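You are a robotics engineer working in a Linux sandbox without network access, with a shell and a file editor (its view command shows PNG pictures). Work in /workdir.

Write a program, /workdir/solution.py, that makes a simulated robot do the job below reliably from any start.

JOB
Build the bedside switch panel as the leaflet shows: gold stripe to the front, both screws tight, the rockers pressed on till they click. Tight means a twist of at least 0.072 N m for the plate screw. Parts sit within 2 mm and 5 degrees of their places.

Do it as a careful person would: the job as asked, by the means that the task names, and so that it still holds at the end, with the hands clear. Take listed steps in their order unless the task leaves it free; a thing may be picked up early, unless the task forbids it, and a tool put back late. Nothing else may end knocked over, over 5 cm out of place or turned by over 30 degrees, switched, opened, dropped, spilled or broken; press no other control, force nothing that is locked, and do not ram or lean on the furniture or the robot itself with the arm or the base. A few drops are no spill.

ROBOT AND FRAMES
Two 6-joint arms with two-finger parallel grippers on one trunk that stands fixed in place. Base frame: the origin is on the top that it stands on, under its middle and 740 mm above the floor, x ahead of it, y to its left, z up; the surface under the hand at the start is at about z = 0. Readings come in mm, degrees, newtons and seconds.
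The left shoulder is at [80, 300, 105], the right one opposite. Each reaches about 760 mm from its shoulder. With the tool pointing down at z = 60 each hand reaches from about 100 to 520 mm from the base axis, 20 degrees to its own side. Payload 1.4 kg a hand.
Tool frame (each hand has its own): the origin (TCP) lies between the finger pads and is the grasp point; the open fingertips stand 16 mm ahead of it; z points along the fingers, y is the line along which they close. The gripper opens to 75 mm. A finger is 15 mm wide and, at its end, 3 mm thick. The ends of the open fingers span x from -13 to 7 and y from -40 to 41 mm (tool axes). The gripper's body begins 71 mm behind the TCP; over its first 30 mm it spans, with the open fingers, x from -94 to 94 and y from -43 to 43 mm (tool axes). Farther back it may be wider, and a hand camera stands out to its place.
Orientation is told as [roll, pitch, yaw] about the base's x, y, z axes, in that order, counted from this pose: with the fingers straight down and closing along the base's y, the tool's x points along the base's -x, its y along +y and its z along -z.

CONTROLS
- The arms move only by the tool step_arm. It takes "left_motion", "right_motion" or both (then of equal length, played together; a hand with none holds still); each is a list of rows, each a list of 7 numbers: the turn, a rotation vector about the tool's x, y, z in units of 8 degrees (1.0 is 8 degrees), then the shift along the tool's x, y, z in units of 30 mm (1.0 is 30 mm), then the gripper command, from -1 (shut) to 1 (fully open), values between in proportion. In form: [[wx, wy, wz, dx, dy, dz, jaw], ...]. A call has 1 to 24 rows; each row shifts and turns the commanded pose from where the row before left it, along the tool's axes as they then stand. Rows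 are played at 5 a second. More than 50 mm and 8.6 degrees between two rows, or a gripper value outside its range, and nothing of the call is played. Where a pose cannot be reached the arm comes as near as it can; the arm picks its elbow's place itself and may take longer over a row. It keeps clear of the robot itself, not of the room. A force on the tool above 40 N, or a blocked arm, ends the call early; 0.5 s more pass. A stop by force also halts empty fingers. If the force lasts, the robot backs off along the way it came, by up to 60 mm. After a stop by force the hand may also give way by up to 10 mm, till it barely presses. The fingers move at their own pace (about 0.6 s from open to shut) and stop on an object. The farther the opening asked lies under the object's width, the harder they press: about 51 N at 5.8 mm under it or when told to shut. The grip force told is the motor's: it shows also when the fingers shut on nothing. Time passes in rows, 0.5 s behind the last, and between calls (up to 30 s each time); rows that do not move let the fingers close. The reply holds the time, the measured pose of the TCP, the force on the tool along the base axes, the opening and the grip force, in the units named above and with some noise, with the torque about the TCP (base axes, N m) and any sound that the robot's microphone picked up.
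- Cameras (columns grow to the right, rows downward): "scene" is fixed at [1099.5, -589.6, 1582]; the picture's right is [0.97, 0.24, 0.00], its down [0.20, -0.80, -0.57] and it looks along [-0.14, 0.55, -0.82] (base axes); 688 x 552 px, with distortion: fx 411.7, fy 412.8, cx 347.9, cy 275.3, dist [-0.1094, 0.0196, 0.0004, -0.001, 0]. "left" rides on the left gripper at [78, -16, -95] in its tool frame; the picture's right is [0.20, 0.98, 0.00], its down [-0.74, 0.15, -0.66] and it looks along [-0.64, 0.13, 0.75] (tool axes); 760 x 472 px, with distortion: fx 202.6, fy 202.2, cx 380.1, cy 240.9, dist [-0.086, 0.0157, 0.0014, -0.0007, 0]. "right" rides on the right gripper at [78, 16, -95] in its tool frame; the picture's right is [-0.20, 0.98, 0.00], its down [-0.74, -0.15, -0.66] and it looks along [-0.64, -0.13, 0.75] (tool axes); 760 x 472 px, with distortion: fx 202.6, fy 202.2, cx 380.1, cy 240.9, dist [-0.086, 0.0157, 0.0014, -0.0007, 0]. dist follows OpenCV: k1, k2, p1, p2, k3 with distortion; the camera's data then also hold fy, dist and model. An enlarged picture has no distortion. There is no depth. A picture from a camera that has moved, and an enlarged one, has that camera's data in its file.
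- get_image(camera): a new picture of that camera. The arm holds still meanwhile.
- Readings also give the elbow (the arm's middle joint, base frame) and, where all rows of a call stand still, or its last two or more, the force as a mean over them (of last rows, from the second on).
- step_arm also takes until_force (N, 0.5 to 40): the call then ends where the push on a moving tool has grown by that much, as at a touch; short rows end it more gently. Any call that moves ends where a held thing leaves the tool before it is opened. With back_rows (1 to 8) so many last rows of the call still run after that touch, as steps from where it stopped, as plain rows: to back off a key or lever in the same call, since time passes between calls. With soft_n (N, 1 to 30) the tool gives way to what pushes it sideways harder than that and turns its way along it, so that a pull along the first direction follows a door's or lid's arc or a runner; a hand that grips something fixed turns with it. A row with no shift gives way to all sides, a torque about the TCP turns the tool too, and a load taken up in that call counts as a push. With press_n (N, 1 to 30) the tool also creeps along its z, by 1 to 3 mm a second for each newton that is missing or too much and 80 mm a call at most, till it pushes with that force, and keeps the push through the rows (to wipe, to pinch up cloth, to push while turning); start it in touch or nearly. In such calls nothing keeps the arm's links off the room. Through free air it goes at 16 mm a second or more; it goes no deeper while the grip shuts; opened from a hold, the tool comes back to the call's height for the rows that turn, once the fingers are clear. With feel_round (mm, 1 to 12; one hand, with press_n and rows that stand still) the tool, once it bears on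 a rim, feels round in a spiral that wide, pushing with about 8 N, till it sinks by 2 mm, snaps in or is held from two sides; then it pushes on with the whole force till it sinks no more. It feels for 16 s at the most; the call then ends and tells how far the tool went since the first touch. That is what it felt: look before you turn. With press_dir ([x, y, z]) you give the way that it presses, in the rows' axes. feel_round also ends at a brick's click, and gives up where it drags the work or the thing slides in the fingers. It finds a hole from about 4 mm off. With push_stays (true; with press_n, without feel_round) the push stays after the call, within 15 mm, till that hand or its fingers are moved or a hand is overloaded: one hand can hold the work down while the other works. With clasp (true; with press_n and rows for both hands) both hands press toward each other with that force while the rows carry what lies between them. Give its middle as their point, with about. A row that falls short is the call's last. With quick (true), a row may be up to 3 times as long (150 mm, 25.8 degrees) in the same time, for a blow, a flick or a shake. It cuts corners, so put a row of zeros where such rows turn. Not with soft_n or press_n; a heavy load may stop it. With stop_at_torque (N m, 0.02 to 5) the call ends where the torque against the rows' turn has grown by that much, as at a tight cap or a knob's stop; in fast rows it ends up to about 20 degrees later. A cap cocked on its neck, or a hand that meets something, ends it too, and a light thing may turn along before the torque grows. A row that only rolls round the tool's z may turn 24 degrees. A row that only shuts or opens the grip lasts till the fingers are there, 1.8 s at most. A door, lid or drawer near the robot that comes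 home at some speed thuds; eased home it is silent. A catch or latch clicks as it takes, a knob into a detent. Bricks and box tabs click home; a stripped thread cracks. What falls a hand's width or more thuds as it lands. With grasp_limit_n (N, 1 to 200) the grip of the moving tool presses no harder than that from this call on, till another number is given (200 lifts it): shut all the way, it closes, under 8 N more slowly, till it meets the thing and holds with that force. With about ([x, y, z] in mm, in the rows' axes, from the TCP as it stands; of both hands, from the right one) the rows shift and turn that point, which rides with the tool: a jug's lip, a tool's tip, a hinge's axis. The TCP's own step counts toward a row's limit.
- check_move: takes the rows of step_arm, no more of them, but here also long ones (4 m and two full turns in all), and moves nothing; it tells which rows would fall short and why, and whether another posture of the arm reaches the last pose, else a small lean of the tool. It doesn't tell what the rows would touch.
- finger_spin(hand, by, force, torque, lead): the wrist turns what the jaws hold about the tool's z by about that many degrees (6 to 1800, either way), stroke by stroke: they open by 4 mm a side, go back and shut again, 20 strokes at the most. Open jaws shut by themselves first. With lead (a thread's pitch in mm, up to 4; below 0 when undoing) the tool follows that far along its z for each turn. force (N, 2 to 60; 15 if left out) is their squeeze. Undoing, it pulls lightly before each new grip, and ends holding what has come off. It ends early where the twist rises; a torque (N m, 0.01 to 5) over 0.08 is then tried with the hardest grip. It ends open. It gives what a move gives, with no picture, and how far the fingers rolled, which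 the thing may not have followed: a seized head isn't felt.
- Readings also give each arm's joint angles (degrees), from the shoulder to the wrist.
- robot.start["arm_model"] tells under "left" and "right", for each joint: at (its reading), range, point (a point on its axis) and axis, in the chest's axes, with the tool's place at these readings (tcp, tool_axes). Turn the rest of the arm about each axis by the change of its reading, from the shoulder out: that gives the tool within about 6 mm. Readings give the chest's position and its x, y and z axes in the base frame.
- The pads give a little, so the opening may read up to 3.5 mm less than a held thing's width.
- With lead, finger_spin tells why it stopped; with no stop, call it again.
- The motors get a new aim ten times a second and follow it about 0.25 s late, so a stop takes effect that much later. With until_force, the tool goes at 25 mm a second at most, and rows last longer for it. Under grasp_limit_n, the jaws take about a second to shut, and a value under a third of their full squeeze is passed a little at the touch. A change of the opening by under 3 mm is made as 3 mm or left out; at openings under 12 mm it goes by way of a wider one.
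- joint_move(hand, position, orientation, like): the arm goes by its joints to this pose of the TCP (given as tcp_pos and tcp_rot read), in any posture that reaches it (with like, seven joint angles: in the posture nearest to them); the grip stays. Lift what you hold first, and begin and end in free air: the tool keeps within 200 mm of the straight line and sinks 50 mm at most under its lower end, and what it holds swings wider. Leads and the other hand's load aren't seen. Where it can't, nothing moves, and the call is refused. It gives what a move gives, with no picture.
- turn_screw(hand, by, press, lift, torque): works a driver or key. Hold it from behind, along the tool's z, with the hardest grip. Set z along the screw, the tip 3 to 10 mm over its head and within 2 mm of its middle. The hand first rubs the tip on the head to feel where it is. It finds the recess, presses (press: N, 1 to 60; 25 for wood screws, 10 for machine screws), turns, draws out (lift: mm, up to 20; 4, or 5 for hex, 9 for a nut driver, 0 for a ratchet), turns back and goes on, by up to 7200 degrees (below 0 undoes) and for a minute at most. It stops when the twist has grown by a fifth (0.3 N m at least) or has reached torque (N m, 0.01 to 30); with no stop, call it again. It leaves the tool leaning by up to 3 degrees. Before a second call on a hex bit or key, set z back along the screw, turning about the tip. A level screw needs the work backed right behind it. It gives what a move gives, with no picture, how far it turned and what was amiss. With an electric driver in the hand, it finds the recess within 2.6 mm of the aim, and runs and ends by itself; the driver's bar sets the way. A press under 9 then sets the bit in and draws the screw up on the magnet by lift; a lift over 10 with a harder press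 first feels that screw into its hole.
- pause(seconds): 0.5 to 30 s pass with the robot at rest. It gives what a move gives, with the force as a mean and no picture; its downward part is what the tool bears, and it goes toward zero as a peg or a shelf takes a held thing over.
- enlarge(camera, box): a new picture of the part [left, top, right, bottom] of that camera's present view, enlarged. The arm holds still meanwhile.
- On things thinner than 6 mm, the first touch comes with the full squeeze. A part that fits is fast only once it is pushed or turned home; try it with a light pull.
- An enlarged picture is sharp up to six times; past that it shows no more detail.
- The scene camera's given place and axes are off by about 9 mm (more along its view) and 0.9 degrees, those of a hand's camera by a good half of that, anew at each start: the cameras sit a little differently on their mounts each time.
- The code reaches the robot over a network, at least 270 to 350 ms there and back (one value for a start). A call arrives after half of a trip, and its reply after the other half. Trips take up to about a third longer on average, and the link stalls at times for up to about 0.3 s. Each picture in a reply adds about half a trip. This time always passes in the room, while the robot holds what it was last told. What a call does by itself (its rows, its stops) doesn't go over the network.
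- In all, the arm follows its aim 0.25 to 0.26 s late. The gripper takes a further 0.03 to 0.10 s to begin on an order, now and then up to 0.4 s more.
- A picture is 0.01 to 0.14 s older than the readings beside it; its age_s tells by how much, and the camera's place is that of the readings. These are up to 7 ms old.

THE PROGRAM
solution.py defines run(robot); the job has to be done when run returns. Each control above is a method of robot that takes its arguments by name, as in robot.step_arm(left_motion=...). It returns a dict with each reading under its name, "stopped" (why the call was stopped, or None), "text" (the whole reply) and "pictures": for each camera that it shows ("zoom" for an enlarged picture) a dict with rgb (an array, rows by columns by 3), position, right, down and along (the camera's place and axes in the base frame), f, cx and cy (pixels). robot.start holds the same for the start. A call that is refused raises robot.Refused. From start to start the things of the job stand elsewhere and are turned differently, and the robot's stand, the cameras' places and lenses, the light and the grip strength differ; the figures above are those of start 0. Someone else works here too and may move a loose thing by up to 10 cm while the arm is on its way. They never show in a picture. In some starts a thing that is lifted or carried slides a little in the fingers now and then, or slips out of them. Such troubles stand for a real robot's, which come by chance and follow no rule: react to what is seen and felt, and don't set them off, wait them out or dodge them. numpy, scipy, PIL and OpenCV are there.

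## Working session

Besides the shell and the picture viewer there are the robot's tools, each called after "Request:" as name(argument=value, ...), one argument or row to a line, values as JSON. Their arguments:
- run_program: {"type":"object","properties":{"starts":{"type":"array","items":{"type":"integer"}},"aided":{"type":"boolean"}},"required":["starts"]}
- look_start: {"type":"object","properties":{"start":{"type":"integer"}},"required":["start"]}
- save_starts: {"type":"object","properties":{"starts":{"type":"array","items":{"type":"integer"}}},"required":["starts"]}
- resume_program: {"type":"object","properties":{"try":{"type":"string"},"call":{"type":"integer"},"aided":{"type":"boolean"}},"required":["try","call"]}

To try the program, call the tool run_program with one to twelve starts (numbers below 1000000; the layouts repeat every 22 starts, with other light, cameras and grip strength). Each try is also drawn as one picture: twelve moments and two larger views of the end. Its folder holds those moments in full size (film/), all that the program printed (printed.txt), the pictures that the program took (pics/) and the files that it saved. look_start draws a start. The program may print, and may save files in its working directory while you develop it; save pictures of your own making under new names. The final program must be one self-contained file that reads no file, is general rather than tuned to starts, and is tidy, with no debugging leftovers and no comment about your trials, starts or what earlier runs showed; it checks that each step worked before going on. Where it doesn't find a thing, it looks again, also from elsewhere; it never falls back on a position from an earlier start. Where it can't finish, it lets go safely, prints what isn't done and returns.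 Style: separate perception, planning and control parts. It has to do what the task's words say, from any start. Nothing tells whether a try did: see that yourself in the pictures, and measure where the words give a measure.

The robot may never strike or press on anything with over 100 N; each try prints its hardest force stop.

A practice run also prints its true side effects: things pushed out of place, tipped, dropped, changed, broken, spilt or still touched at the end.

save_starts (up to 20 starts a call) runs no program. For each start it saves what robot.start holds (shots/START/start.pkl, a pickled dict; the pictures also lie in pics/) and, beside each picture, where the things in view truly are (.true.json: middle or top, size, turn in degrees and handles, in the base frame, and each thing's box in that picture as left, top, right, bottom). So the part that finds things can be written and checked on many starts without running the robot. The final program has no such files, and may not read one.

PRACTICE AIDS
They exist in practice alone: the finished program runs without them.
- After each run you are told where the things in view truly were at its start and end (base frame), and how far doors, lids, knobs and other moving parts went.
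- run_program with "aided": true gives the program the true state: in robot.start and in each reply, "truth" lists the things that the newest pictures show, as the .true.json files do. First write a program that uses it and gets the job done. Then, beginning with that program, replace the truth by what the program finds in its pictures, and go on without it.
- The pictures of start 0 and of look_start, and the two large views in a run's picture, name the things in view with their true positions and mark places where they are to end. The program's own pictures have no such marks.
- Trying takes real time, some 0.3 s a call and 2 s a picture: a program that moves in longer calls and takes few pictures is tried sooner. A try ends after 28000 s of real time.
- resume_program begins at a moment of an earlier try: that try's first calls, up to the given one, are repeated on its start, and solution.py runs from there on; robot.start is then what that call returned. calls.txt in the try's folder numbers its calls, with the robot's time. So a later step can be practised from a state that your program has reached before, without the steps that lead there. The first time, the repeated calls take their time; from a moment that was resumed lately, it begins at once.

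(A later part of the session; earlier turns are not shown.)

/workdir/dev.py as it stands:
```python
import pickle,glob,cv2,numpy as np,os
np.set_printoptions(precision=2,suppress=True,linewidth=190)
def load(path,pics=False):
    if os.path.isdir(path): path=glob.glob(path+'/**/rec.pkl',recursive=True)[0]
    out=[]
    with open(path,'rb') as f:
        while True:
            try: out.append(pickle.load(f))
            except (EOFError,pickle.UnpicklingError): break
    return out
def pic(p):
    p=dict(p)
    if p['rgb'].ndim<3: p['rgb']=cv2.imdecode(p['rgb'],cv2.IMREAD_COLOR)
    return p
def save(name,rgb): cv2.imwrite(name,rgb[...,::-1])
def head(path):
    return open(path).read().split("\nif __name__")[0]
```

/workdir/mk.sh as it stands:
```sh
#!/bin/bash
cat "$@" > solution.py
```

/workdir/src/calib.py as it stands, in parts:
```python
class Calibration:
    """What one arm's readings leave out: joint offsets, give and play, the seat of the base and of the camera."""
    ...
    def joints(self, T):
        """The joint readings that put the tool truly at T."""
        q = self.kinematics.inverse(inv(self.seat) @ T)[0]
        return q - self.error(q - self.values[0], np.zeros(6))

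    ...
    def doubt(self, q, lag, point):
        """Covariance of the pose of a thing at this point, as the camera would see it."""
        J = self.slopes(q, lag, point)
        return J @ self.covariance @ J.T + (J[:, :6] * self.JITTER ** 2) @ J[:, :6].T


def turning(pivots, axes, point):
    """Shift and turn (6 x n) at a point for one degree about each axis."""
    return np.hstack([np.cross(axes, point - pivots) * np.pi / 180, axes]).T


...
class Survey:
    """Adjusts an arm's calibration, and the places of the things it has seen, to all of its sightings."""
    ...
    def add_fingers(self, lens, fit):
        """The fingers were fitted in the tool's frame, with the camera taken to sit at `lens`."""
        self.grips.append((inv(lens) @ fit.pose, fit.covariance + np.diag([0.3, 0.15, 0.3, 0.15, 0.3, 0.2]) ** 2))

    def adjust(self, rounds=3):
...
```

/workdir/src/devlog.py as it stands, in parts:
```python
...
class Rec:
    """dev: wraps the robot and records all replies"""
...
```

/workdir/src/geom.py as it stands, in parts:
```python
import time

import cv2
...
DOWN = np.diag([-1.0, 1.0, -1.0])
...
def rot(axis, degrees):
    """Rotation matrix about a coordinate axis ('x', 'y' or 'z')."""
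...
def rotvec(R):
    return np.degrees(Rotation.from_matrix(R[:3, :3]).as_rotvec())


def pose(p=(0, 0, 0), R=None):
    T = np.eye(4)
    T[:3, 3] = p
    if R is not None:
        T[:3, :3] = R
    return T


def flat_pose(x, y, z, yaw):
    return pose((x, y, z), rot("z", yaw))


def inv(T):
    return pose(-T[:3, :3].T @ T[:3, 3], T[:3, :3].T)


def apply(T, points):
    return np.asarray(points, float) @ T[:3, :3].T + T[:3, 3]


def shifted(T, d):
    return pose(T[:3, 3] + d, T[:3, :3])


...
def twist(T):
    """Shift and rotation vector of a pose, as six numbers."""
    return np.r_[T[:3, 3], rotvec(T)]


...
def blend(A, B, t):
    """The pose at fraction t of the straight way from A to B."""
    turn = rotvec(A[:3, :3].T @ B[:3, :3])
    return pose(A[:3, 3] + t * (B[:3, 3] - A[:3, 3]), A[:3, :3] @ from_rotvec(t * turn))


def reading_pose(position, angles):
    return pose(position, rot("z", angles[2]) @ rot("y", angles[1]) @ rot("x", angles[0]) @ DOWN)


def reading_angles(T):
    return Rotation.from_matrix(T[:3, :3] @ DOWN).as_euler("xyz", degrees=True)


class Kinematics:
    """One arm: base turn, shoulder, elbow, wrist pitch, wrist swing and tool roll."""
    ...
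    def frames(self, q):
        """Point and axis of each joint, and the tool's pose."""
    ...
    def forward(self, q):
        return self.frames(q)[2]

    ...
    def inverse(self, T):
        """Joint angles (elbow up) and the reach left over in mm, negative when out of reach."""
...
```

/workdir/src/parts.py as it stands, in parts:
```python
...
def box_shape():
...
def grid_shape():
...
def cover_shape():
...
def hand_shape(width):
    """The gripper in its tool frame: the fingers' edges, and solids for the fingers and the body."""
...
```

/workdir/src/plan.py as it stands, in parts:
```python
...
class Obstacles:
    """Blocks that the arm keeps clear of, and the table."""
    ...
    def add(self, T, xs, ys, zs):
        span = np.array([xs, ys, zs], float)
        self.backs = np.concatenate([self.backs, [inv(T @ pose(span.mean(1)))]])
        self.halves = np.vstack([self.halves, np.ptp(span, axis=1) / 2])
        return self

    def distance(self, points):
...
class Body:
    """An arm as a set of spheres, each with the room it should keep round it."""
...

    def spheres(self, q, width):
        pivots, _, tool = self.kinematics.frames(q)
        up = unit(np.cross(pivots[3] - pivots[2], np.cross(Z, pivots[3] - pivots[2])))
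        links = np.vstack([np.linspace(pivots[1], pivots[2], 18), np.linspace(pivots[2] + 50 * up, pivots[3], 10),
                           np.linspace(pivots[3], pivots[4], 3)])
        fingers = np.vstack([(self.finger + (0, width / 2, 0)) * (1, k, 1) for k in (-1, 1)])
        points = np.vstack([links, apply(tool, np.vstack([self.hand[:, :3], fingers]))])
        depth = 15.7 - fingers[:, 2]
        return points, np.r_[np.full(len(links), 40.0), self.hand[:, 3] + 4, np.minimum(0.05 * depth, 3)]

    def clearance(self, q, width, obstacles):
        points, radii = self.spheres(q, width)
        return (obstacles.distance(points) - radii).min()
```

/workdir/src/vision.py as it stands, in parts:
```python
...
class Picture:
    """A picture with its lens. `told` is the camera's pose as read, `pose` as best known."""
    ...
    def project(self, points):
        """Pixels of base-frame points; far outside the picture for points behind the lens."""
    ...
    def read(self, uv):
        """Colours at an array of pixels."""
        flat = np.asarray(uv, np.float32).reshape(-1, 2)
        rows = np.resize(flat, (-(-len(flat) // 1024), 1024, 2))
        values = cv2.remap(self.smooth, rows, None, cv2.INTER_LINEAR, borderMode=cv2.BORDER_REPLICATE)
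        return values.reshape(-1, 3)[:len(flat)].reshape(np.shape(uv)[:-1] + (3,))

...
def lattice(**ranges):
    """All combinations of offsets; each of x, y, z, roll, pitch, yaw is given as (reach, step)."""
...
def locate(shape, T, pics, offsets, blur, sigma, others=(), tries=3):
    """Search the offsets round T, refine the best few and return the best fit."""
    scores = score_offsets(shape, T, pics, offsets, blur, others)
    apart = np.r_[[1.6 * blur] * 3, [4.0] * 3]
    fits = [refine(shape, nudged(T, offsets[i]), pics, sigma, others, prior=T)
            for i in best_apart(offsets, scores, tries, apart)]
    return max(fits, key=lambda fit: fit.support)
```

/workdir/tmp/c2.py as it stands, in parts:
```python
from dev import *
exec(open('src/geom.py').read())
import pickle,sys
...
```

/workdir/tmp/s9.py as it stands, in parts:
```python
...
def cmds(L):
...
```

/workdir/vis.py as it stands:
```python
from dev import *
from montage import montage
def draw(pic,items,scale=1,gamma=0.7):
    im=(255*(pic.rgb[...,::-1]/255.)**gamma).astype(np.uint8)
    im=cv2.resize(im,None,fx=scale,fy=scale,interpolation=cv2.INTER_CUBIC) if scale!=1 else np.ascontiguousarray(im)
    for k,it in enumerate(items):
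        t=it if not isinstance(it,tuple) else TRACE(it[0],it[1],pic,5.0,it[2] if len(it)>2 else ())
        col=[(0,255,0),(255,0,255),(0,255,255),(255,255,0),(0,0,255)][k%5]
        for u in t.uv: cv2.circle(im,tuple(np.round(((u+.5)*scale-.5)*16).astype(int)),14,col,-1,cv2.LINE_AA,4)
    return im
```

View /workdir/tmp/m1.png

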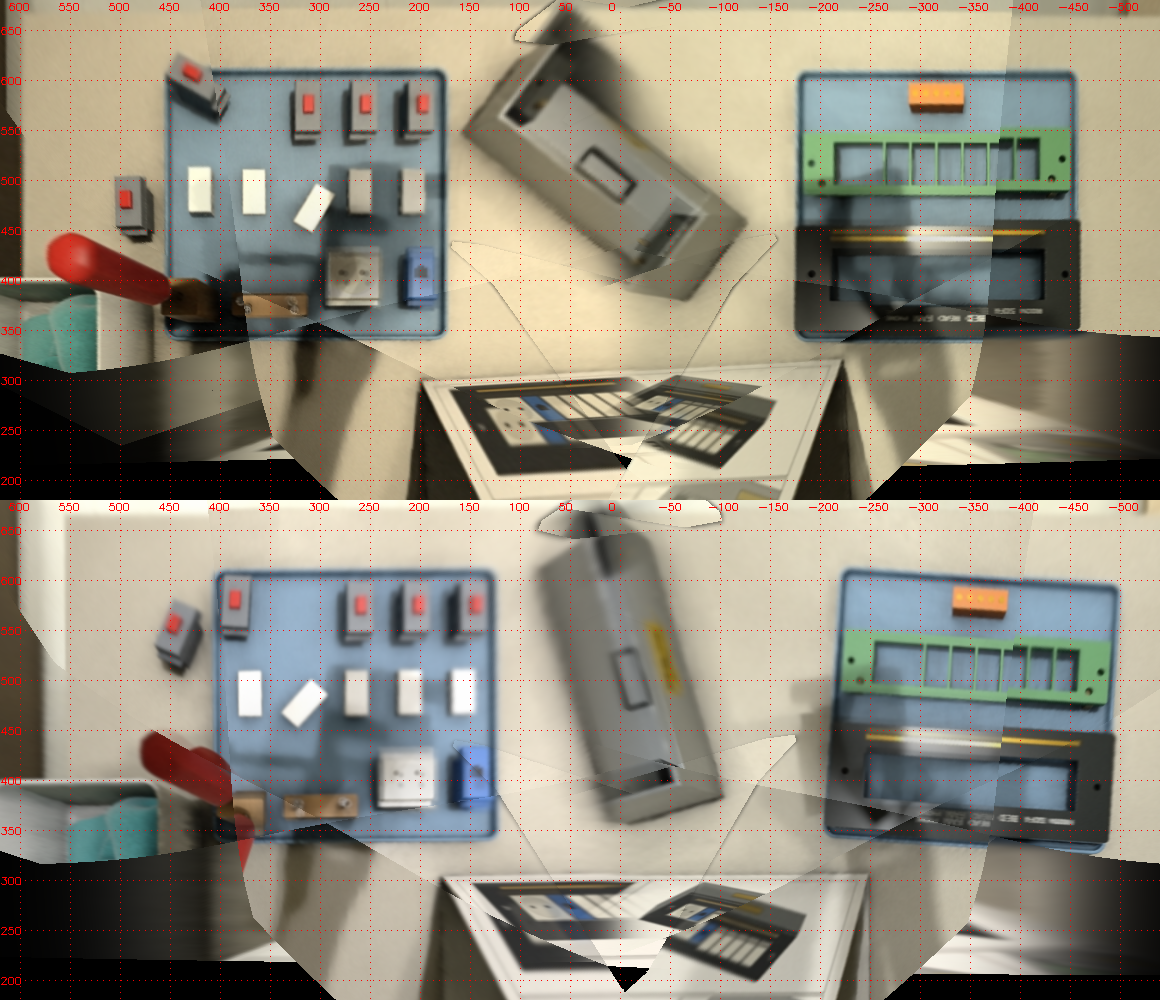

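```bash
cd /workdir
cat >> src/plan.py <<'E'


def row_cost(kinematics, path):
    """Running length of a joint path, in millimetres of the tool, with a degree counted as five."""
    poses = [kinematics.forward(q) for q in path]
    steps = [twist(inv(a) @ b) for a, b in zip(poses, poses[1:])]
    costs = [max(np.linalg.norm(v[:3]), 5 * np.linalg.norm(v[3:]), 2 * np.abs(b - a).max())
             for v, a, b in zip(steps, path, path[1:])]
    return np.r_[0, np.cumsum(costs)]


def between(a, b, step=2.0):
    """Joint angles along the straight way from a to b."""
    return np.linspace(a, b, int(np.abs((b - a) * (1, 1, 1, 0.6, 0.5, 0.3)).max() / step) + 2)


def find_way(start, goal, room):
    """Joint angles from start to goal, by way of other postures where needed; room(q) is the clearance at q."""
    spare = [min(room(start), 4.0) - 0.5, min(room(goal), 4.0) - 0.5]

    def free(a, b):
        way = between(a, b)
        for q in way[np.argsort(np.arange(len(way)) % 4, kind="stable")]:
            away = [np.abs(q - end).max() for end in (start, goal)]
            if room(q) < min(4.0, *(s + 0.3 * d for s, d in zip(spare, away))):
                return False
        return True

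    if free(start, goal):
        return between(start, goal)
    dice, raised = np.random.default_rng(0), np.array([0, -1.0, 0, 0, 0, 0])
    detours = [[(start + goal) / 2 + raised * a + (0, 0, b, 0, 0, 0)] for a in (6, 12, 20, 30) for b in (0, a / 2, a)]
    detours += [[start + raised * a + (0, 0, b, 0, 0, 0), goal + raised * a + (0, 0, b, 0, 0, 0)]
                for a in (5, 10, 18, 30, 45) for b in (0, a / 2, a)]
    for i in range(300):
        stops = [start + t * (goal - start) for t in sorted(dice.random(2))]
        detours.append([q + raised * 12 + dice.normal(size=6) * (6 + i / 15) for q in stops])
    for stops in detours:
        stops = [start] + [np.clip(q, Kinematics.LOW + (5, 5, 30, 5, 5, 5), Kinematics.HIGH - 5) for q in stops] + [goal]
        if all(room(q) > 4 for q in stops[1:-1]) and all(free(a, b) for a, b in zip(stops, stops[1:])):
            return np.vstack([between(a, b) for a, b in zip(stops, stops[1:])])
    return None
E
cat > src/arm.py <<'E'


# ======================================================================================
# Control: one arm with its camera
# ======================================================================================


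class Trouble(Exception):
    """A step did not go as it should."""


class Shot:
    """Pictures taken from one posture of an arm."""

    def __init__(self, q, lag, pictures):
        self.q, self.lag, self.pictures, self.camera = q, lag, pictures, None


class Arm:
    """Moves in true poses: it allows for the calibration and leads each joint through its friction."""

    FRICTION = np.array([0.42, 1.5, 0.9, 0.9, 0.9, 0.9])
    STIFFNESS = np.radians([80.0, 80.0, 80.0, 10.0, 10.0, 10.0])
    LEAST_STEP = np.array([0.08, 0.08, 0.15, 0.05, 0.07, 0.12])

    def __init__(self, robot, side):
        self.robot, self.side = robot, side
        self.kinematics = Kinematics(side)
        self.body = Body(self.kinematics)
        self.note(robot.start)
        self.frame = Picture(robot.start["pictures"][side])
        self.calibration = Calibration(self.kinematics, inv(self.kinematics.forward(self.q)) @ self.frame.told)
        self.survey = Survey(self.calibration)
        self.command, self.in_step, self.opening = self.q, False, self.width
        self.leads = np.array([-self.FRICTION, self.FRICTION])
        self.load = np.zeros((0, 4))

    def note(self, reply):
        def reading(name):
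            return reply[f"{self.side}_{name}"]
        self.q = self.kinematics.inverse(reading_pose(reading("tcp_pos"), reading("tcp_rot")))[0]
        self.width, self.force = reading("width"), np.array(reading("wrist_force"))
        self.stopped, self.text = reply.get("stopped"), reply.get("text", "")

    @property
    def lag(self):
        return self.command - self.q

    @property
    def tool(self):
        return self.calibration.tool(self.q, self.lag)

    # ---- pictures

    def aim(self, shot):
        """Place a shot's pictures by the present calibration."""
        tool = self.calibration.tool(shot.q, shot.lag)
        shot.camera = tool @ self.calibration.lens
        for picture in shot.pictures:
            picture.pose, picture.hidden_by = shot.camera, [(hand_shape(max(self.width, 0)), tool)]
        return shot

    def look(self, *regions):
        """One picture for each region: an enlargement round its points, or the whole view for None."""
        pictures = []
        self.frame.pose = self.tool @ self.calibration.lens
        for points in regions:
            if points is None:
                data = self.robot.get_image(camera=self.side)["pictures"][self.side]
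            else:
                uv = self.frame.project(points)
                low = np.clip(uv.min(0) - 3, 0, self.frame.size - 40)
                high = np.clip(uv.max(0) + 3, low + 40, self.frame.size)
                data = self.robot.enlarge(camera=self.side, box=[int(v) for v in (*low, *high)])["pictures"]["zoom"]
            pictures.append(Picture(data))
        self.q = self.kinematics.inverse(pictures[-1].told @ inv(self.calibration.mount))[0]
        return self.aim(Shot(self.q, self.lag, pictures))

    # ---- commands

    def resume(self):
        """Make the commanded pose known again; the hand must be in free air."""
        if not self.in_step:
            T = self.kinematics.forward(self.q)
            self.command = self.q
            self.note(self.robot.joint_move(hand=self.side, position=T[:3, 3].tolist(),
                                            orientation=reading_angles(T).tolist()))
            self.in_step = True

    def send(self, commands, **options):
        """Play commanded joint angles, one row each or as many as their step needs. False if it was stopped."""
        rows, last = [], self.command
        for q in commands:
            a, b = self.kinematics.forward(last), self.kinematics.forward(q)
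            v = twist(inv(a) @ b)
            count = int(max(np.linalg.norm(v[:3]) / 46, np.linalg.norm(v[3:]) / 8.2)) + 1
            for i in range(count):
                v = twist(inv(blend(a, b, i / count)) @ blend(a, b, (i + 1) / count))
                rows.append([*(v[3:] / 8).tolist(), *(v[:3] / 30).tolist(), float(np.clip(self.opening / 37.5 - 1, -1, 1))])
            last = q
        for part in np.array_split(np.array(rows), -(-len(rows) // 24)):
            self.note(self.robot.step_arm(**{f"{self.side}_motion": part.tolist()}, **options))
            if self.stopped:
                self.command, self.in_step = self.q, False
                return False
        self.command = last
        return True

    def drive(self, path, speed, **options):
        """Follow joint angles at about `speed` mm a row, slowing toward the end."""
        path = np.vstack([self.q, path])
        length = row_cost(self.kinematics, path)
        marks, step = [length[-1]], min(speed, 2.0)
        while marks[-1] > step:
            marks.append(marks[-1] - step)
            step = min(speed, 2.2 * step, max(marks[-1] / 1.6, 6.0))
        lead, at, commands, run = self.lag, self.q.copy(), [], np.zeros(6)
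        for mark in marks[::-1]:
            q = np.array([np.interp(mark, length, column) for column in path.T])
            step = (q - at) * (np.abs(q - at) > self.LEAST_STEP)
            lead = np.where(step == 0, lead, self.leads[(step > 0) * 1, range(6)])
            run = np.where(step * run < 0, step, run + step)
            at = np.where(np.abs(run) > self.LEAST_STEP, q, at)
            commands.append(np.clip(at + lead, Kinematics.LOW - 1, Kinematics.HIGH + 1))
        done = self.send(commands + commands[-1:], **options)
        for j in np.flatnonzero(done & (np.abs(run) > 1.5) & (np.abs(self.lag - lead) < 0.6)):
            self.leads[int(run[j] > 0), j] += 0.25 * (self.lag[j] - lead[j])
        return done

    def travel(self, T, obstacles, speed=36.0):
        """Go to a pose through free air."""
        self.resume()
        error = self.calibration.error(self.q, np.zeros(6))

        def room(q):
            return self.body.clearance(q + error, max(self.width, self.opening), obstacles, self.load, self.calibration.seat)
        way = find_way(self.q, self.calibration.joints(T), room)
        if way is None:
            raise Trouble(f"the {self.side} arm has no free way")
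        if not self.drive(way, speed):
            raise Trouble(f"the {self.side} arm {self.stopped}")

    def glide(self, T, speed=8.0, **options):
        """Go straight to a pose."""
        here = self.calibration.tool(self.q)
        count = int(np.linalg.norm(T[:3, 3] - here[:3, 3]) / 8) + 2
        way = np.array([self.calibration.joints(blend(here, T, t)) for t in np.linspace(0, 1, count)])
        return self.drive(way[1:], speed, **options)

    def miss(self, T, point):
        """Shift of a point of the tool, and turn, that are still to go."""
        here = self.tool
        return np.r_[apply(T, point) - apply(here, point), rotvec(T[:3, :3] @ here[:3, :3].T)]

    def jacobian(self, point):
        pivots, axes, tool = self.kinematics.frames(self.q + self.calibration.error(self.q, self.lag))
        return turning(pivots, axes, apply(tool, point))

    def trim(self, T, tolerance, point=np.zeros(3), tries=5):
        """Close in on a pose with small steps of as few joints as will do; the wrist's joints step best."""
        tolerance = np.asarray(tolerance, float)
        for _ in range(tries):
            miss = self.miss(T, point) / tolerance
            if np.abs(miss).max() < 1:
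                return True
            J = self.jacobian(point) / tolerance[:, None]
            risk = (np.linalg.norm(J, axis=0) * (0.3, 0.12, 0.25, 0.08, 0.08, 0.08)) ** 2
            best, least = None, np.inf
            for chosen in map(np.flatnonzero, itertools.product((0, 1), repeat=6)):
                if len(chosen):
                    step = np.zeros(6)
                    step[chosen] = np.linalg.lstsq(J[:, chosen], miss, rcond=None)[0]
                    cost = ((J @ step - miss) ** 2).sum() + risk[chosen].sum()
                    if cost < least:
                        best, least = step, cost
            way = np.sign(best)
            lead = way * np.maximum(np.abs(self.leads[(best > 0) * 1, range(6)]), way * self.lag)
            ready = np.where(way == 0, self.command, self.q + 0.8 * lead)
            goal = np.where(way == 0, self.command, self.q + lead + best)
            if not self.send([ready, (ready + goal) / 2, goal, goal]):
                return False
        return np.abs(self.miss(T, point) / tolerance).max() < 1

    def bias(self, force, point=np.zeros(3)):
        """How far the command must lead the joints for a point of the tool to push with this force."""
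        return self.jacobian(point)[:3].T @ force * (0.18 / np.pi) / self.STIFFNESS

    def fingers(self, opening, **options):
        self.opening = opening
        return self.send([self.command] * 2, **options)
E
./py - <<'E'
s=open('src/geom.py').read()
s=s.replace("import time\n","import heapq\nimport itertools\nimport time\n",1)
open('src/geom.py','w').write(s)
s=open('src/plan.py').read()
s=s.replace('''    def spheres(self, q, width):''','''    def spheres(self, q, width, load):''')
s=s.replace("np.vstack([self.hand[:, :3], fingers])","np.vstack([self.hand[:, :3], fingers, load[:, :3]])").replace("np.minimum(0.05 * depth, 3)]","np.minimum(0.05 * depth, 3), load[:, 3]]")
s=s.replace('''    def clearance(self, q, width, obstacles):
        points, radii = self.spheres(q, width)
        return (obstacles.distance(points) - radii).min()''','''    def clearance(self, q, width, obstacles, load=np.zeros((0, 4)), seat=np.eye(4)):
        points, radii = self.spheres(q, width, load)
        return (obstacles.distance(apply(seat, points)) - radii).min()''')
open('src/plan.py','w').write(s)
E
cat > tmp/x0.py <<'E'


def tpose(t): return flat_pose(t['centre'][0],t['centre'][1],t['foot_top_z'][0],t['yaw'])
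def tool(p,yaw=0,lean=0,swing=0):
    return pose(p,rot('z',yaw)@rot('y',-lean)@rot('x',swing)@DOWN)
def quick_cal(robot,side,TR,ob):
    a=Arm(robot,side);sg=a.kinematics.sign;c=a.calibration;a.resume()
    p=a.tool[:3,3];a.glide(tool((p[0]+20,p[1],190),0,15),30);S=[]
    for T in (tool((430,sg*300,220),0,25),tool((430,sg*260,200),-sg*40,20),pose((470,sg*250,200),rot('y',-20)@rot('z',-sg*100)@DOWN),pose((490,sg*180,200),rot('z',-sg*20)@rot('y',-20)@rot('x',-sg*20)@rot('z',-sg*100)@DOWN)):
        a.travel(T,ob);S.append(a.look(None))
    for o in S: o.pictures[0].pose=c.lens;o.pictures[0].hidden_by=[]
    f=locate(hand_shape(75),np.eye(4),[o.pictures[0] for o in S],lattice(x=(9,3),y=(9,1.5),z=(9,3)),1.5,[5,5,5,.7,.7,.7])
    a.survey.add_fingers(c.lens,f);a.survey.adjust()
    SH={'wall box':box_shape(),'grid frame':grid_shape(),'cover plate':cover_shape()}
    todo=[(0,'grid frame'),(1,'grid frame'),(1,'cover plate'),(0,'cover plate'),(2,'cover plate'),(2,'grid frame'),(3,'wall box'),(0,'wall box'),(1,'wall box')] if side=='right' else [(3,'wall box'),(0,'wall box'),(1,'wall box'),(2,'wall box')]
    for j,(i,name) in enumerate(todo):
        o=a.aim(S[i]);T=a.survey.places.get(name,TR[name])
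        sd=np.sqrt(np.diag(c.doubt(o.q,o.lag,T[:3,3])))
        off=lattice(x=(27,3),y=(27,3),z=(16,4),yaw=(4,2),roll=(3,3),pitch=(3,3)) if j==0 else lattice(x=(15,2.5),y=(15,2.5),z=(6,3),yaw=(3,1.5))
        f=locate(SH[name],T,o.pictures,off,2.5,[20]*3+[5]*3 if j==0 else np.maximum(sd*2,[8,8,2,.5,.5,2]))
        if f.support>.45 and f.amount>25: a.survey.add(name,TR[name][2,3],o,f);a.survey.adjust()
    return a
E
cat > tmp/x1.py <<'E'
def run(robot):
    robot=Rec(robot)
    TR={t['name']:tpose(t) for t in robot.start['truth']}
    ob=Obstacles().add(flat_pose(305,-12,0,92)@pose((0,0,5.5),rot('x',60)),(-225,225),(0,297),(-6,0)).add(TR['wall box'],(-135,135),(-53,53),(0,47))
    a=quick_cal(robot,'right',TR,ob)
    a.opening=0
    rng=np.random.default_rng(0)
    # fine positioning
    for i in range(14):
        T=tool((430+rng.uniform(-40,40),-200+rng.uniform(-30,30),70),rng.uniform(-10,10),rng.uniform(5,25))
        a.travel(shifted(T,(0,0,30)),ob);a.glide(T);m=a.miss(T,np.array([0,0,25.]));n=robot.n
        ok=a.trim(T,(.3,.3,.6,.8,.8,.25),np.array([0,0,25.]),tries=8)
        robot.note('trim',before=m,after=a.miss(T,np.array([0,0,25.])),calls=robot.n-n,ok=ok,leads=a.leads.copy())
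    # pressing
    for lean,yaw in ((0,0),(25,0),(0,90)):
        T=tool((420,-150,25),yaw,lean);a.travel(shifted(T,(0,0,60)),ob);a.glide(T)
        a.glide(shifted(T,(0,0,-11)),2);base=a.command;tip=np.array([0,0,15.])
        for F in (0,3,6,10,15,20,25,30,15,0):
            c=base+a.bias(np.array([0,0,-F]),tip)
            ok=a.send([(a.command+c)/2,c,c,c,c])
            robot.note('press',F=F,lean=lean,yaw=yaw,q=a.q,lag=a.lag,force=a.force,tool=a.tool,J=a.jacobian(tip),stopped=a.stopped)
            if not ok: print(a.stopped);break
        a.glide(shifted(T,(0,0,60)),15)
E
./mk.sh src/geom.py src/vision.py src/parts.py src/calib.py src/plan.py src/arm.py src/devlog.py tmp/x0.py tmp/x1.py && ./py -c "import solution"
```

```text
(no output)
```

Request:
run_program(
  starts=[1],
  aided=true,
)

```text
start 1: the program ran to its end; ended at 343 s after 176 calls; force stops 0; side effects: panel leaflet is still touched; picture: runs/012_start1/film.png
truly, at the start (base frame, mm): wall box middle [504.0, 17.0, 24.0], turned 52.0 degrees; grid frame middle [515.0, -316.0, 17.0], turned 90.0 degrees; switch module middle [563.0, 211.0, 19.0], turned 90.0 degrees; switch module middle [563.0, 263.0, 19.0], turned 90.0 degrees; cover plate middle [403.0, -316.0, 18.0], turned 90.0 degrees; switch module middle [563.0, 315.0, 19.0], turned 90.0 degrees; switch module middle [581.0, 418.0, 19.0], turned -30.0 degrees; switch module middle [469.0, 481.0, 15.0], turned -89.0 degrees; terminal block middle [580.0, -316.0, 14.0], turned 90.0 degrees; telephone jack module middle [400.0, 207.0, 17.0], turned 90.0 degrees; socket module middle [400.0, 270.0, 17.0], turned 90.0 degrees; switch rocker middle [487.0, 211.0, 10.0], turned 90.0 degrees; switch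 rocker middle [487.0, 419.0, 10.0], turned 90.0 degrees; switch rocker middle [487.0, 263.0, 10.0], turned 90.0 degrees; switch rocker middle [471.0, 308.0, 10.0], turned 59.0 degrees; switch rocker middle [487.0, 367.0, 10.0], turned 90.0 degrees
truly, at the end (base frame, mm): wall box middle [504.0, 17.0, 24.0], turned 52.0 degrees; grid frame middle [515.0, -316.0, 17.0], turned 90.0 degrees; switch module middle [563.0, 211.0, 19.0], turned 90.0 degrees; switch module middle [563.0, 263.0, 19.0], turned 90.0 degrees; cover plate middle [403.0, -316.0, 18.0], turned 90.0 degrees; switch module middle [563.0, 315.0, 19.0], turned 90.0 degrees; switch module middle [581.0, 418.0, 19.0], turned -30.0 degrees; switch module middle [469.0, 481.0, 15.0], turned -89.0 degrees; terminal block middle [580.0, -316.0, 14.0], turned 90.0 degrees; telephone jack module middle [400.0, 207.0, 17.0], turned 90.0 degrees; socket module middle [400.0, 270.0, 17.0], turned 90.0 degrees; switch rocker middle [487.0, 211.0, 10.0], turned 90.0 degrees; switch rocker middle [487.0, 419.0, 10.0], turned 90.0 degrees; switch rocker middle [487.0, 263.0, 10.0], turned 90.0 degrees; switch rocker middle [471.0, 308.0, 10.0], turned 59.0 degrees; switch rocker middle [487.0, 367.0, 10.0], turned 90.0 degrees
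stopped in row 3 (right hand): the arm was blocked (upper arm on something outside); the commanded pose is now the measured one
```

```bash
cd /workdir && ./py - <<'E'
from dev import *
L=load('runs/012_start1')
for x in L:
    if x[1]=='note:trim': k=x[2];print(k['before'],k['after'],k['calls'],k['ok'])
print(k['leads'])
for x in L:
    if x[1]=='note:press':
        k=x[2];print(k['lean'],k['yaw'],k['F'],'f',k['force'],'lag',k['lag'],'p',k['tool'][:3,3].round(1),'q',k['q'].round(1))
t=[(x[0],x[1],x[3].get('time_s'),len(x[2].get('right_motion',[]))) for x in L if not x[1].startswith('note')]
print(t[14:34]);print(L[-1][4]-L[0][4])
E
```

```text
[ 0.04 -1.29 -0.46 -0.09 -0.09 -0.02] [-0.11  0.09 -0.08 -0.06  0.29 -0.  ] 7 True
[ 0.23  0.98  0.57 -0.11 -0.22  0.22] [ 0.79  0.58  2.93  0.2  -0.03  0.1 ] 8 False
[0.06 1.31 0.95 0.01 0.07 0.34] [ 1.35 -0.32 -0.26 -0.35  0.2   0.14] 8 False
[ 1.55 -0.41  1.12  0.06 -0.35 -0.29] [-0.56  0.73  1.51 -0.06  0.41  0.09] 8 False
[-0.27  1.23 -1.26 -0.09  0.3   0.18] [-0.05  0.17  1.98 -0.18  0.28  0.05] 8 False
[-0.32  0.36  0.9   0.12 -0.17 -0.14] [ 0.11 -0.29  0.06 -0.07  0.03  0.14] 3 True
[-0.21  1.31  0.77  0.01 -0.19  0.22] [-0.4   0.23 -1.35 -0.12  0.74  0.11] 8 False
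[0.75 0.84 0.21 0.06 0.09 0.22] [ 0.08  0.25 -0.43 -0.13  0.56 -0.12] 5 True
[-0.99  0.27  0.88  0.02  0.15  0.04] [-0.06 -0.77 -0.67 -0.28  0.48  0.06] 8 False
[ 0.01  1.97 -0.32  0.01 -0.15  0.23] [-2.44 -1.21 -1.73 -0.33  1.    0.08] 8 False
[-0.27 -0.53 -0.81 -0.2   0.06  0.18] [ 0.39 -0.46  1.44  0.    0.14 -0.09] 8 False
[-0.01  0.55  0.62 -0.02 -0.01  0.15] [-0.06 -0.03  0.59 -0.2   0.3   0.02] 7 True
[ 0.33 -1.12  0.49 -0.15 -0.07 -0.17] [-0.53  0.64  0.84  0.08  0.37  0.04] 8 False
[ 0.52 -0.73 -1.56 -0.1   0.26 -0.02] [-0.58  0.16 -2.63 -0.42  0.91  0.04] 8 False
[[-0.37 -1.51 -1.53 -0.75 -0.81 -0.83]
 [ 0.55  1.54  0.45  1.21  0.9   0.88]]
0 0 0 f [0.1 1.5 7.2] lag [-0.19  1.9   0.41 -0.96  0.83 -0.83] p [ 419.5 -150.5   16.2] q [19.5 41.3 73.7 68.3 89.9 21.8]
0 0 3 f [-1.   1.5  8.8] lag [-0.19  2.67  0.84 -1.68  1.1  -0.83] p [ 419.6 -150.5   15.9] q [19.5 41.3 73.7 68.2 89.9 21.8]
0 0 6 f [ 0.   1.3 13.1] lag [-0.2   3.48  1.24 -2.44  1.28 -0.85] p [ 419.5 -150.7   15.7] q [19.5 41.4 73.7 68.2 90.  21.8]
0 0 10 f [ 0.8  2.  16. ] lag [-0.18  4.55  1.72 -3.36  1.62 -0.82] p [ 419.5 -150.9   15.2] q [19.5 41.4 73.8 68.1 90.  21.8]
0 0 15 f [ 0.6  2.  21.6] lag [-0.21  5.92  2.34 -4.55  2.06 -0.75] p [ 419.3 -150.7   14.9] q [19.5 41.3 73.9 68.  90.  21.7]
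0 0 20 f [ 1.1  0.7 26.1] lag [-0.22  7.21  2.96 -5.89  2.48 -0.75] p [ 418.5 -151.    14.1] q [19.5 41.4 74.  68.1 90.  21.7]
0 0 25 f [-0.6  1.1 29.9] lag [-0.19  8.14  3.51 -7.29  2.92 -0.79] p [ 417.4 -151.7   10.9] q [19.5 41.8 74.2 68.1 90.  21.7]
0 0 30 f [-2.   1.5 34.1] lag [-0.23  9.24  4.05 -8.93  3.26 -0.81] p [ 416.7 -151.8    8.9] q [19.5 42.  74.3 68.  90.1 21.8]
0 0 15 f [-1.7  0.  20.7] lag [-0.17  5.83  2.36 -4.96  2.03 -0.78] p [ 419.6 -150.9   14.8] q [19.5 41.4 73.9 68.1 90.  21.8]
0 0 0 f [-1.4 -0.3  6.5] lag [-0.19  1.88  0.39 -0.89  0.91 -0.73] p [ 419.6 -150.3   16. ] q [19.5 41.3 73.7 68.2 89.8 21.7]
25 0 0 f [-1.7 -0.4  7.7] lag [-0.25  1.59  1.27 -2.19  1.01  0.68] p [ 419.1 -149.8   17.5] q [ 23.4  20.8 106.   33.6  99.6  23.8]
25 0 3 f [-1.1 -0.3 11.5] lag [-0.25  2.42  1.81 -1.17  0.71  0.68] p [ 419.  -150.3   17.2] q [ 23.4  20.8 106.1  33.5  99.7  23.9]
25 0 6 f [-0.4 -0.3 15.6] lag [-0.21  3.41  2.07  0.14  0.55  0.74] p [ 418.7 -150.6   16.8] q [ 23.4  20.6 106.4  33.2  99.7  23.8]
25 0 10 f [-0.9  1.  18.8] lag [-0.24  4.46  2.92  1.39  0.21  0.69] p [ 418.4 -150.6   16.5] q [ 23.4  20.6 106.4  33.3  99.7  23.8]
25 0 15 f [-0.3 -0.5 23.2] lag [-0.24  6.    3.51  3.28 -0.16  0.7 ] p [ 417.4 -151.4   15.7] q [ 23.4  20.5 106.9  33.   99.7  23.8]
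25 0 20 f [-0.8  0.6 26.4] lag [-0.31  6.76  4.35  4.68 -0.61  0.67] p [ 414.5 -152.3   10.7] q [ 23.5  21.1 107.   33.3  99.8  23.9]
25 0 25 f [-3.7 -0.8 30. ] lag [-0.36  7.97  5.28  5.44 -1.07  0.72] p [ 413.3 -152.5    9.9] q [ 23.5  21.2 107.   33.5  99.8  23.9]
25 0 30 f [-2.3  0.2 35.9] lag [-0.22  9.27  6.24  6.57 -1.35  0.87] p [ 413.  -153.6    9.5] q [ 23.4  21.2 107.1  33.7  99.7  23.8]
25 0 15 f [-2.6 -0.4 21.6] lag [-0.2   5.89  3.57  2.7  -0.17  0.71] p [ 418.3 -151.3   16.3] q [ 23.4  20.5 106.7  33.   99.7  23.9]
25 0 0 f [-2.4 -1.   8.5] lag [-0.22  2.01  0.55 -1.39  0.9   0.52] p [ 419.1 -150.4   17.5] q [ 23.4  20.4 106.7  32.8  99.7  24. ]
0 90 0 f [-3.9 -2.7  3. ] lag [-0.18  5.08 -0.39 -0.46  0.82  0.82] p [ 421.7 -149.9   34.4] q [ 27.2  32.7  83.4  64.2  90.  -60.5]
0 90 3 f [-4.5 -2.7  2.5] lag [-0.17  5.71 -0.15 -0.13  0.25  0.66] p [ 422.  -149.5   31.9] q [ 27.2  32.9  83.6  63.7  89.9 -60.3]
0 90 6 f [-1.5 -0.9  0.3] lag [0. 0. 0. 0. 0. 0.] p [ 422.5 -152.7   32. ] q [ 26.9  32.4  84.2  63.2  89.8 -60.3]
[(14, 'step_arm', 32.5, 4), (15, 'step_arm', 34.2, 4), (16, 'step_arm', 35.9, 4), (17, 'step_arm', 37.6, 4), (18, 'step_arm', 39.2, 4), (19, 'step_arm', 40.9, 4), (20, 'step_arm', 42.6, 4), (21, 'step_arm', 46.5, 15), (22, 'step_arm', 48.6, 6), (23, 'step_arm', 50.4, 4), (24, 'step_arm', 52.1, 4), (25, 'step_arm', 53.7, 4), (26, 'step_arm', 55.3, 4), (27, 'step_arm', 57.0, 4), (28, 'step_arm', 58.7, 4), (29, 'step_arm', 60.3, 4), (30, 'step_arm', 62.0, 4), (31, 'step_arm', 65.3, 12), (32, 'step_arm', 67.6, 7), (33, 'step_arm', 69.2, 4)]
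291.35203742980957
```

```bash
cd /workdir && cat > tmp/t1.py <<'E'
from dev import head;exec(head('tmp/s9.py'))
L=load('runs/012_start1');C=cmds(L);k=Kinematics('right')
R=[x for x in L if x[1]=='step_arm']
Q=[k.inverse(reading_pose(x[3]['right_tcp_pos'],x[3]['right_tcp_rot']))[0] for x in R];CM=[k.inverse(C[x[0]]['right'])[0] for x in R]
n=0
for i in range(1,len(R)):
    if len(R[i][2]['right_motion'])==4 and 20<R[i][0]<62:
        print(R[i][0],'|'.join(f'{(CM[i]-Q[i-1])[j]:5.2f}{"*" if abs(CM[i]-CM[i-1])[j]>.02 else " "}{(Q[i]-Q[i-1])[j]:5.2f} ' for j in range(6)))
    elif 20<R[i][0]<62: print(R[i][0],'lag',CM[i]-Q[i])
E
./py tmp/t1.py
```

```text
21 lag [ 0.58  1.24  0.62 -0.97  0.96 -0.96]
22 lag [ 0.52  1.2   0.88 -1.1   0.94 -0.95]
23  0.52  0.14 | 1.20  0.05 | 0.88  0.32 |-1.22*-0.46 |-1.23*-0.30 |-1.09*-0.06 
24  0.37 -0.02 |-1.71*-0.26 | 0.56  0.16 |-0.76 -0.24 | 1.08* 0.27 |-1.03 -0.15 
25  0.40 -0.01 |-1.73*-0.07 | 0.40  0.12 | 1.14* 0.06 | 0.81  0.01 |-0.88 -0.20 
26  0.41  0.02 |-1.92*-0.34 | 0.28  0.04 | 1.07  0.09 | 0.80  0.01 | 1.16* 0.48 
27  0.39  0.06 |-1.57 -0.15 | 0.23 -0.13 |-1.14*-0.13 | 0.79  0.06 | 0.68  0.12 
28  0.33  0.02 | 1.65* 0.17 | 0.36 -0.11 |-1.01 -0.26 | 0.98* 0.04 |-1.10*-0.38 
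29  0.30 -0.01 | 1.77* 0.60 | 0.47  0.03 | 1.42* 0.66 | 1.09* 0.12 | 0.97* 0.39 
30  0.31  0.02 |-1.76*-0.22 | 0.43  0.28 |-1.22*-0.43 | 0.97  0.16 |-1.08*-0.21 
31 lag [-0.08  2.06 -2.28  1.66 -0.69 -0.72]
32 lag [ 0.49  1.49  0.32 -0.56  0.73  0.61]
33  0.49 -0.08 |-1.59*-0.18 | 0.32  0.20 |-0.56 -0.22 |-1.31*-0.37 |-1.15*-0.18 
34  0.58  0.07 |-1.65* 0.01 | 0.11  0.04 |-0.35 -0.05 |-1.33*-0.42 |-1.27*-0.13 
35  0.51  0.02 |-1.92*-0.15 | 0.07  0.03 |-0.30 -0.03 | 1.03* 0.22 |-1.25*-0.58 
36  0.49  0.02 |-1.90*-0.50 | 0.04  0.21 |-0.27 -0.09 | 1.00* 0.12 | 1.34* 0.72 
37  0.47  0.06 | 1.59* 0.11 |-0.17 -0.09 |-1.08*-0.82 | 0.89  0.06 |-1.06*-0.45 
38  0.41  0.02 | 1.79* 0.16 |-0.07 -0.01 | 1.69* 0.56 | 1.02* 0.47 | 1.12* 0.23 
39  0.39  0.01 | 1.77* 0.05 |-0.07 -0.01 | 1.35* 0.20 |-1.13*-0.35 | 1.09* 0.31 
40  0.38  0.01 | 1.86* 0.02 |-0.05  0.09 | 1.15  0.26 |-0.79 -0.19 |-0.96*-0.09 
41 lag [-0.39  0.82 -1.51  0.75  0.64 -0.85]
42 lag [-0.39 -1.44  0.56 -1.   -0.78 -0.63]
43 -0.39 -0.03 |-1.60* 0.00 | 0.56  0.03 |-1.27*-0.31 | 1.12* 0.25 | 1.11* 0.17 
44 -0.36 -0.03 |-1.80*-0.01 | 0.52  0.18 |-0.96 -0.27 | 0.87  0.03 | 1.05* 0.17 
45 -0.33 -0.01 |-2.09*-0.28 | 0.34  0.06 | 1.06* 0.25 | 0.84  0.23 | 0.88  0.29 
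46 -0.32 -0.01 |-1.81 -0.45 | 0.28  0.21 |-1.08*-0.20 |-1.16*-0.29 |-1.16*-0.41 
47 -0.31 -0.04 | 1.60* 0.10 | 0.07  0.02 |-1.12*-0.54 |-1.03*-0.17 |-0.75 -0.15 
48 -0.27  0.02 | 1.76* 0.28 | 0.05 -0.03 | 1.27* 0.44 |-0.99*-0.16 | 0.95* 0.23 
49 -0.29 -0.05 | 1.49  0.14 | 0.08 -0.01 | 0.83  0.11 | 0.97* 0.37 | 0.72 -0.04 
50 -0.24 -0.03 |-1.57*-0.23 | 0.08  0.28 |-1.05*-0.59 |-1.13*-0.23 | 0.76  0.06 
51 lag [ 0.54 -1.52 -1.1   0.56  0.87  0.86]
52 lag [ 0.49 -1.02  0.35 -0.64  0.8   0.76]
53  0.49  0.01 | 1.51* 0.15 | 0.35  0.28 |-0.64 -0.12 |-1.26*-0.34 | 0.76 -0.07 
54  0.48  0.03 | 1.36  0.17 | 0.07 -0.10 |-1.06*-0.04 |-1.09*-0.22 | 0.83  0.04 
55  0.44 -0.02 |-1.61*-0.17 | 0.17  0.42 |-1.02 -0.37 | 0.99* 0.25 | 0.79 -0.02 
56  0.46 -0.02 |-1.84*-0.04 |-0.24 -0.05 |-0.65  0.06 | 0.74 -0.10 | 0.82 -0.03 
57  0.48  0.05 |-2.08*-0.54 |-0.19 -0.03 |-0.95*-0.34 | 0.84  0.14 | 0.84  0.09 
58  0.43  0.02 | 1.62* 0.09 |-0.16  0.04 | 1.21*-0.01 | 0.70  0.05 | 0.75 -0.07 
59  0.41  0.08 | 1.81* 0.55 |-0.20 -0.09 | 1.51* 0.53 | 0.66  0.09 | 0.82  0.14 
60  0.33 -0.06 |-1.68*-0.17 |-0.11  0.17 |-0.98*-0.42 | 1.00* 0.03 | 0.68 -0.09 
61 lag [-0.25 -1.58  1.09 -1.19 -0.7  -0.63]
```

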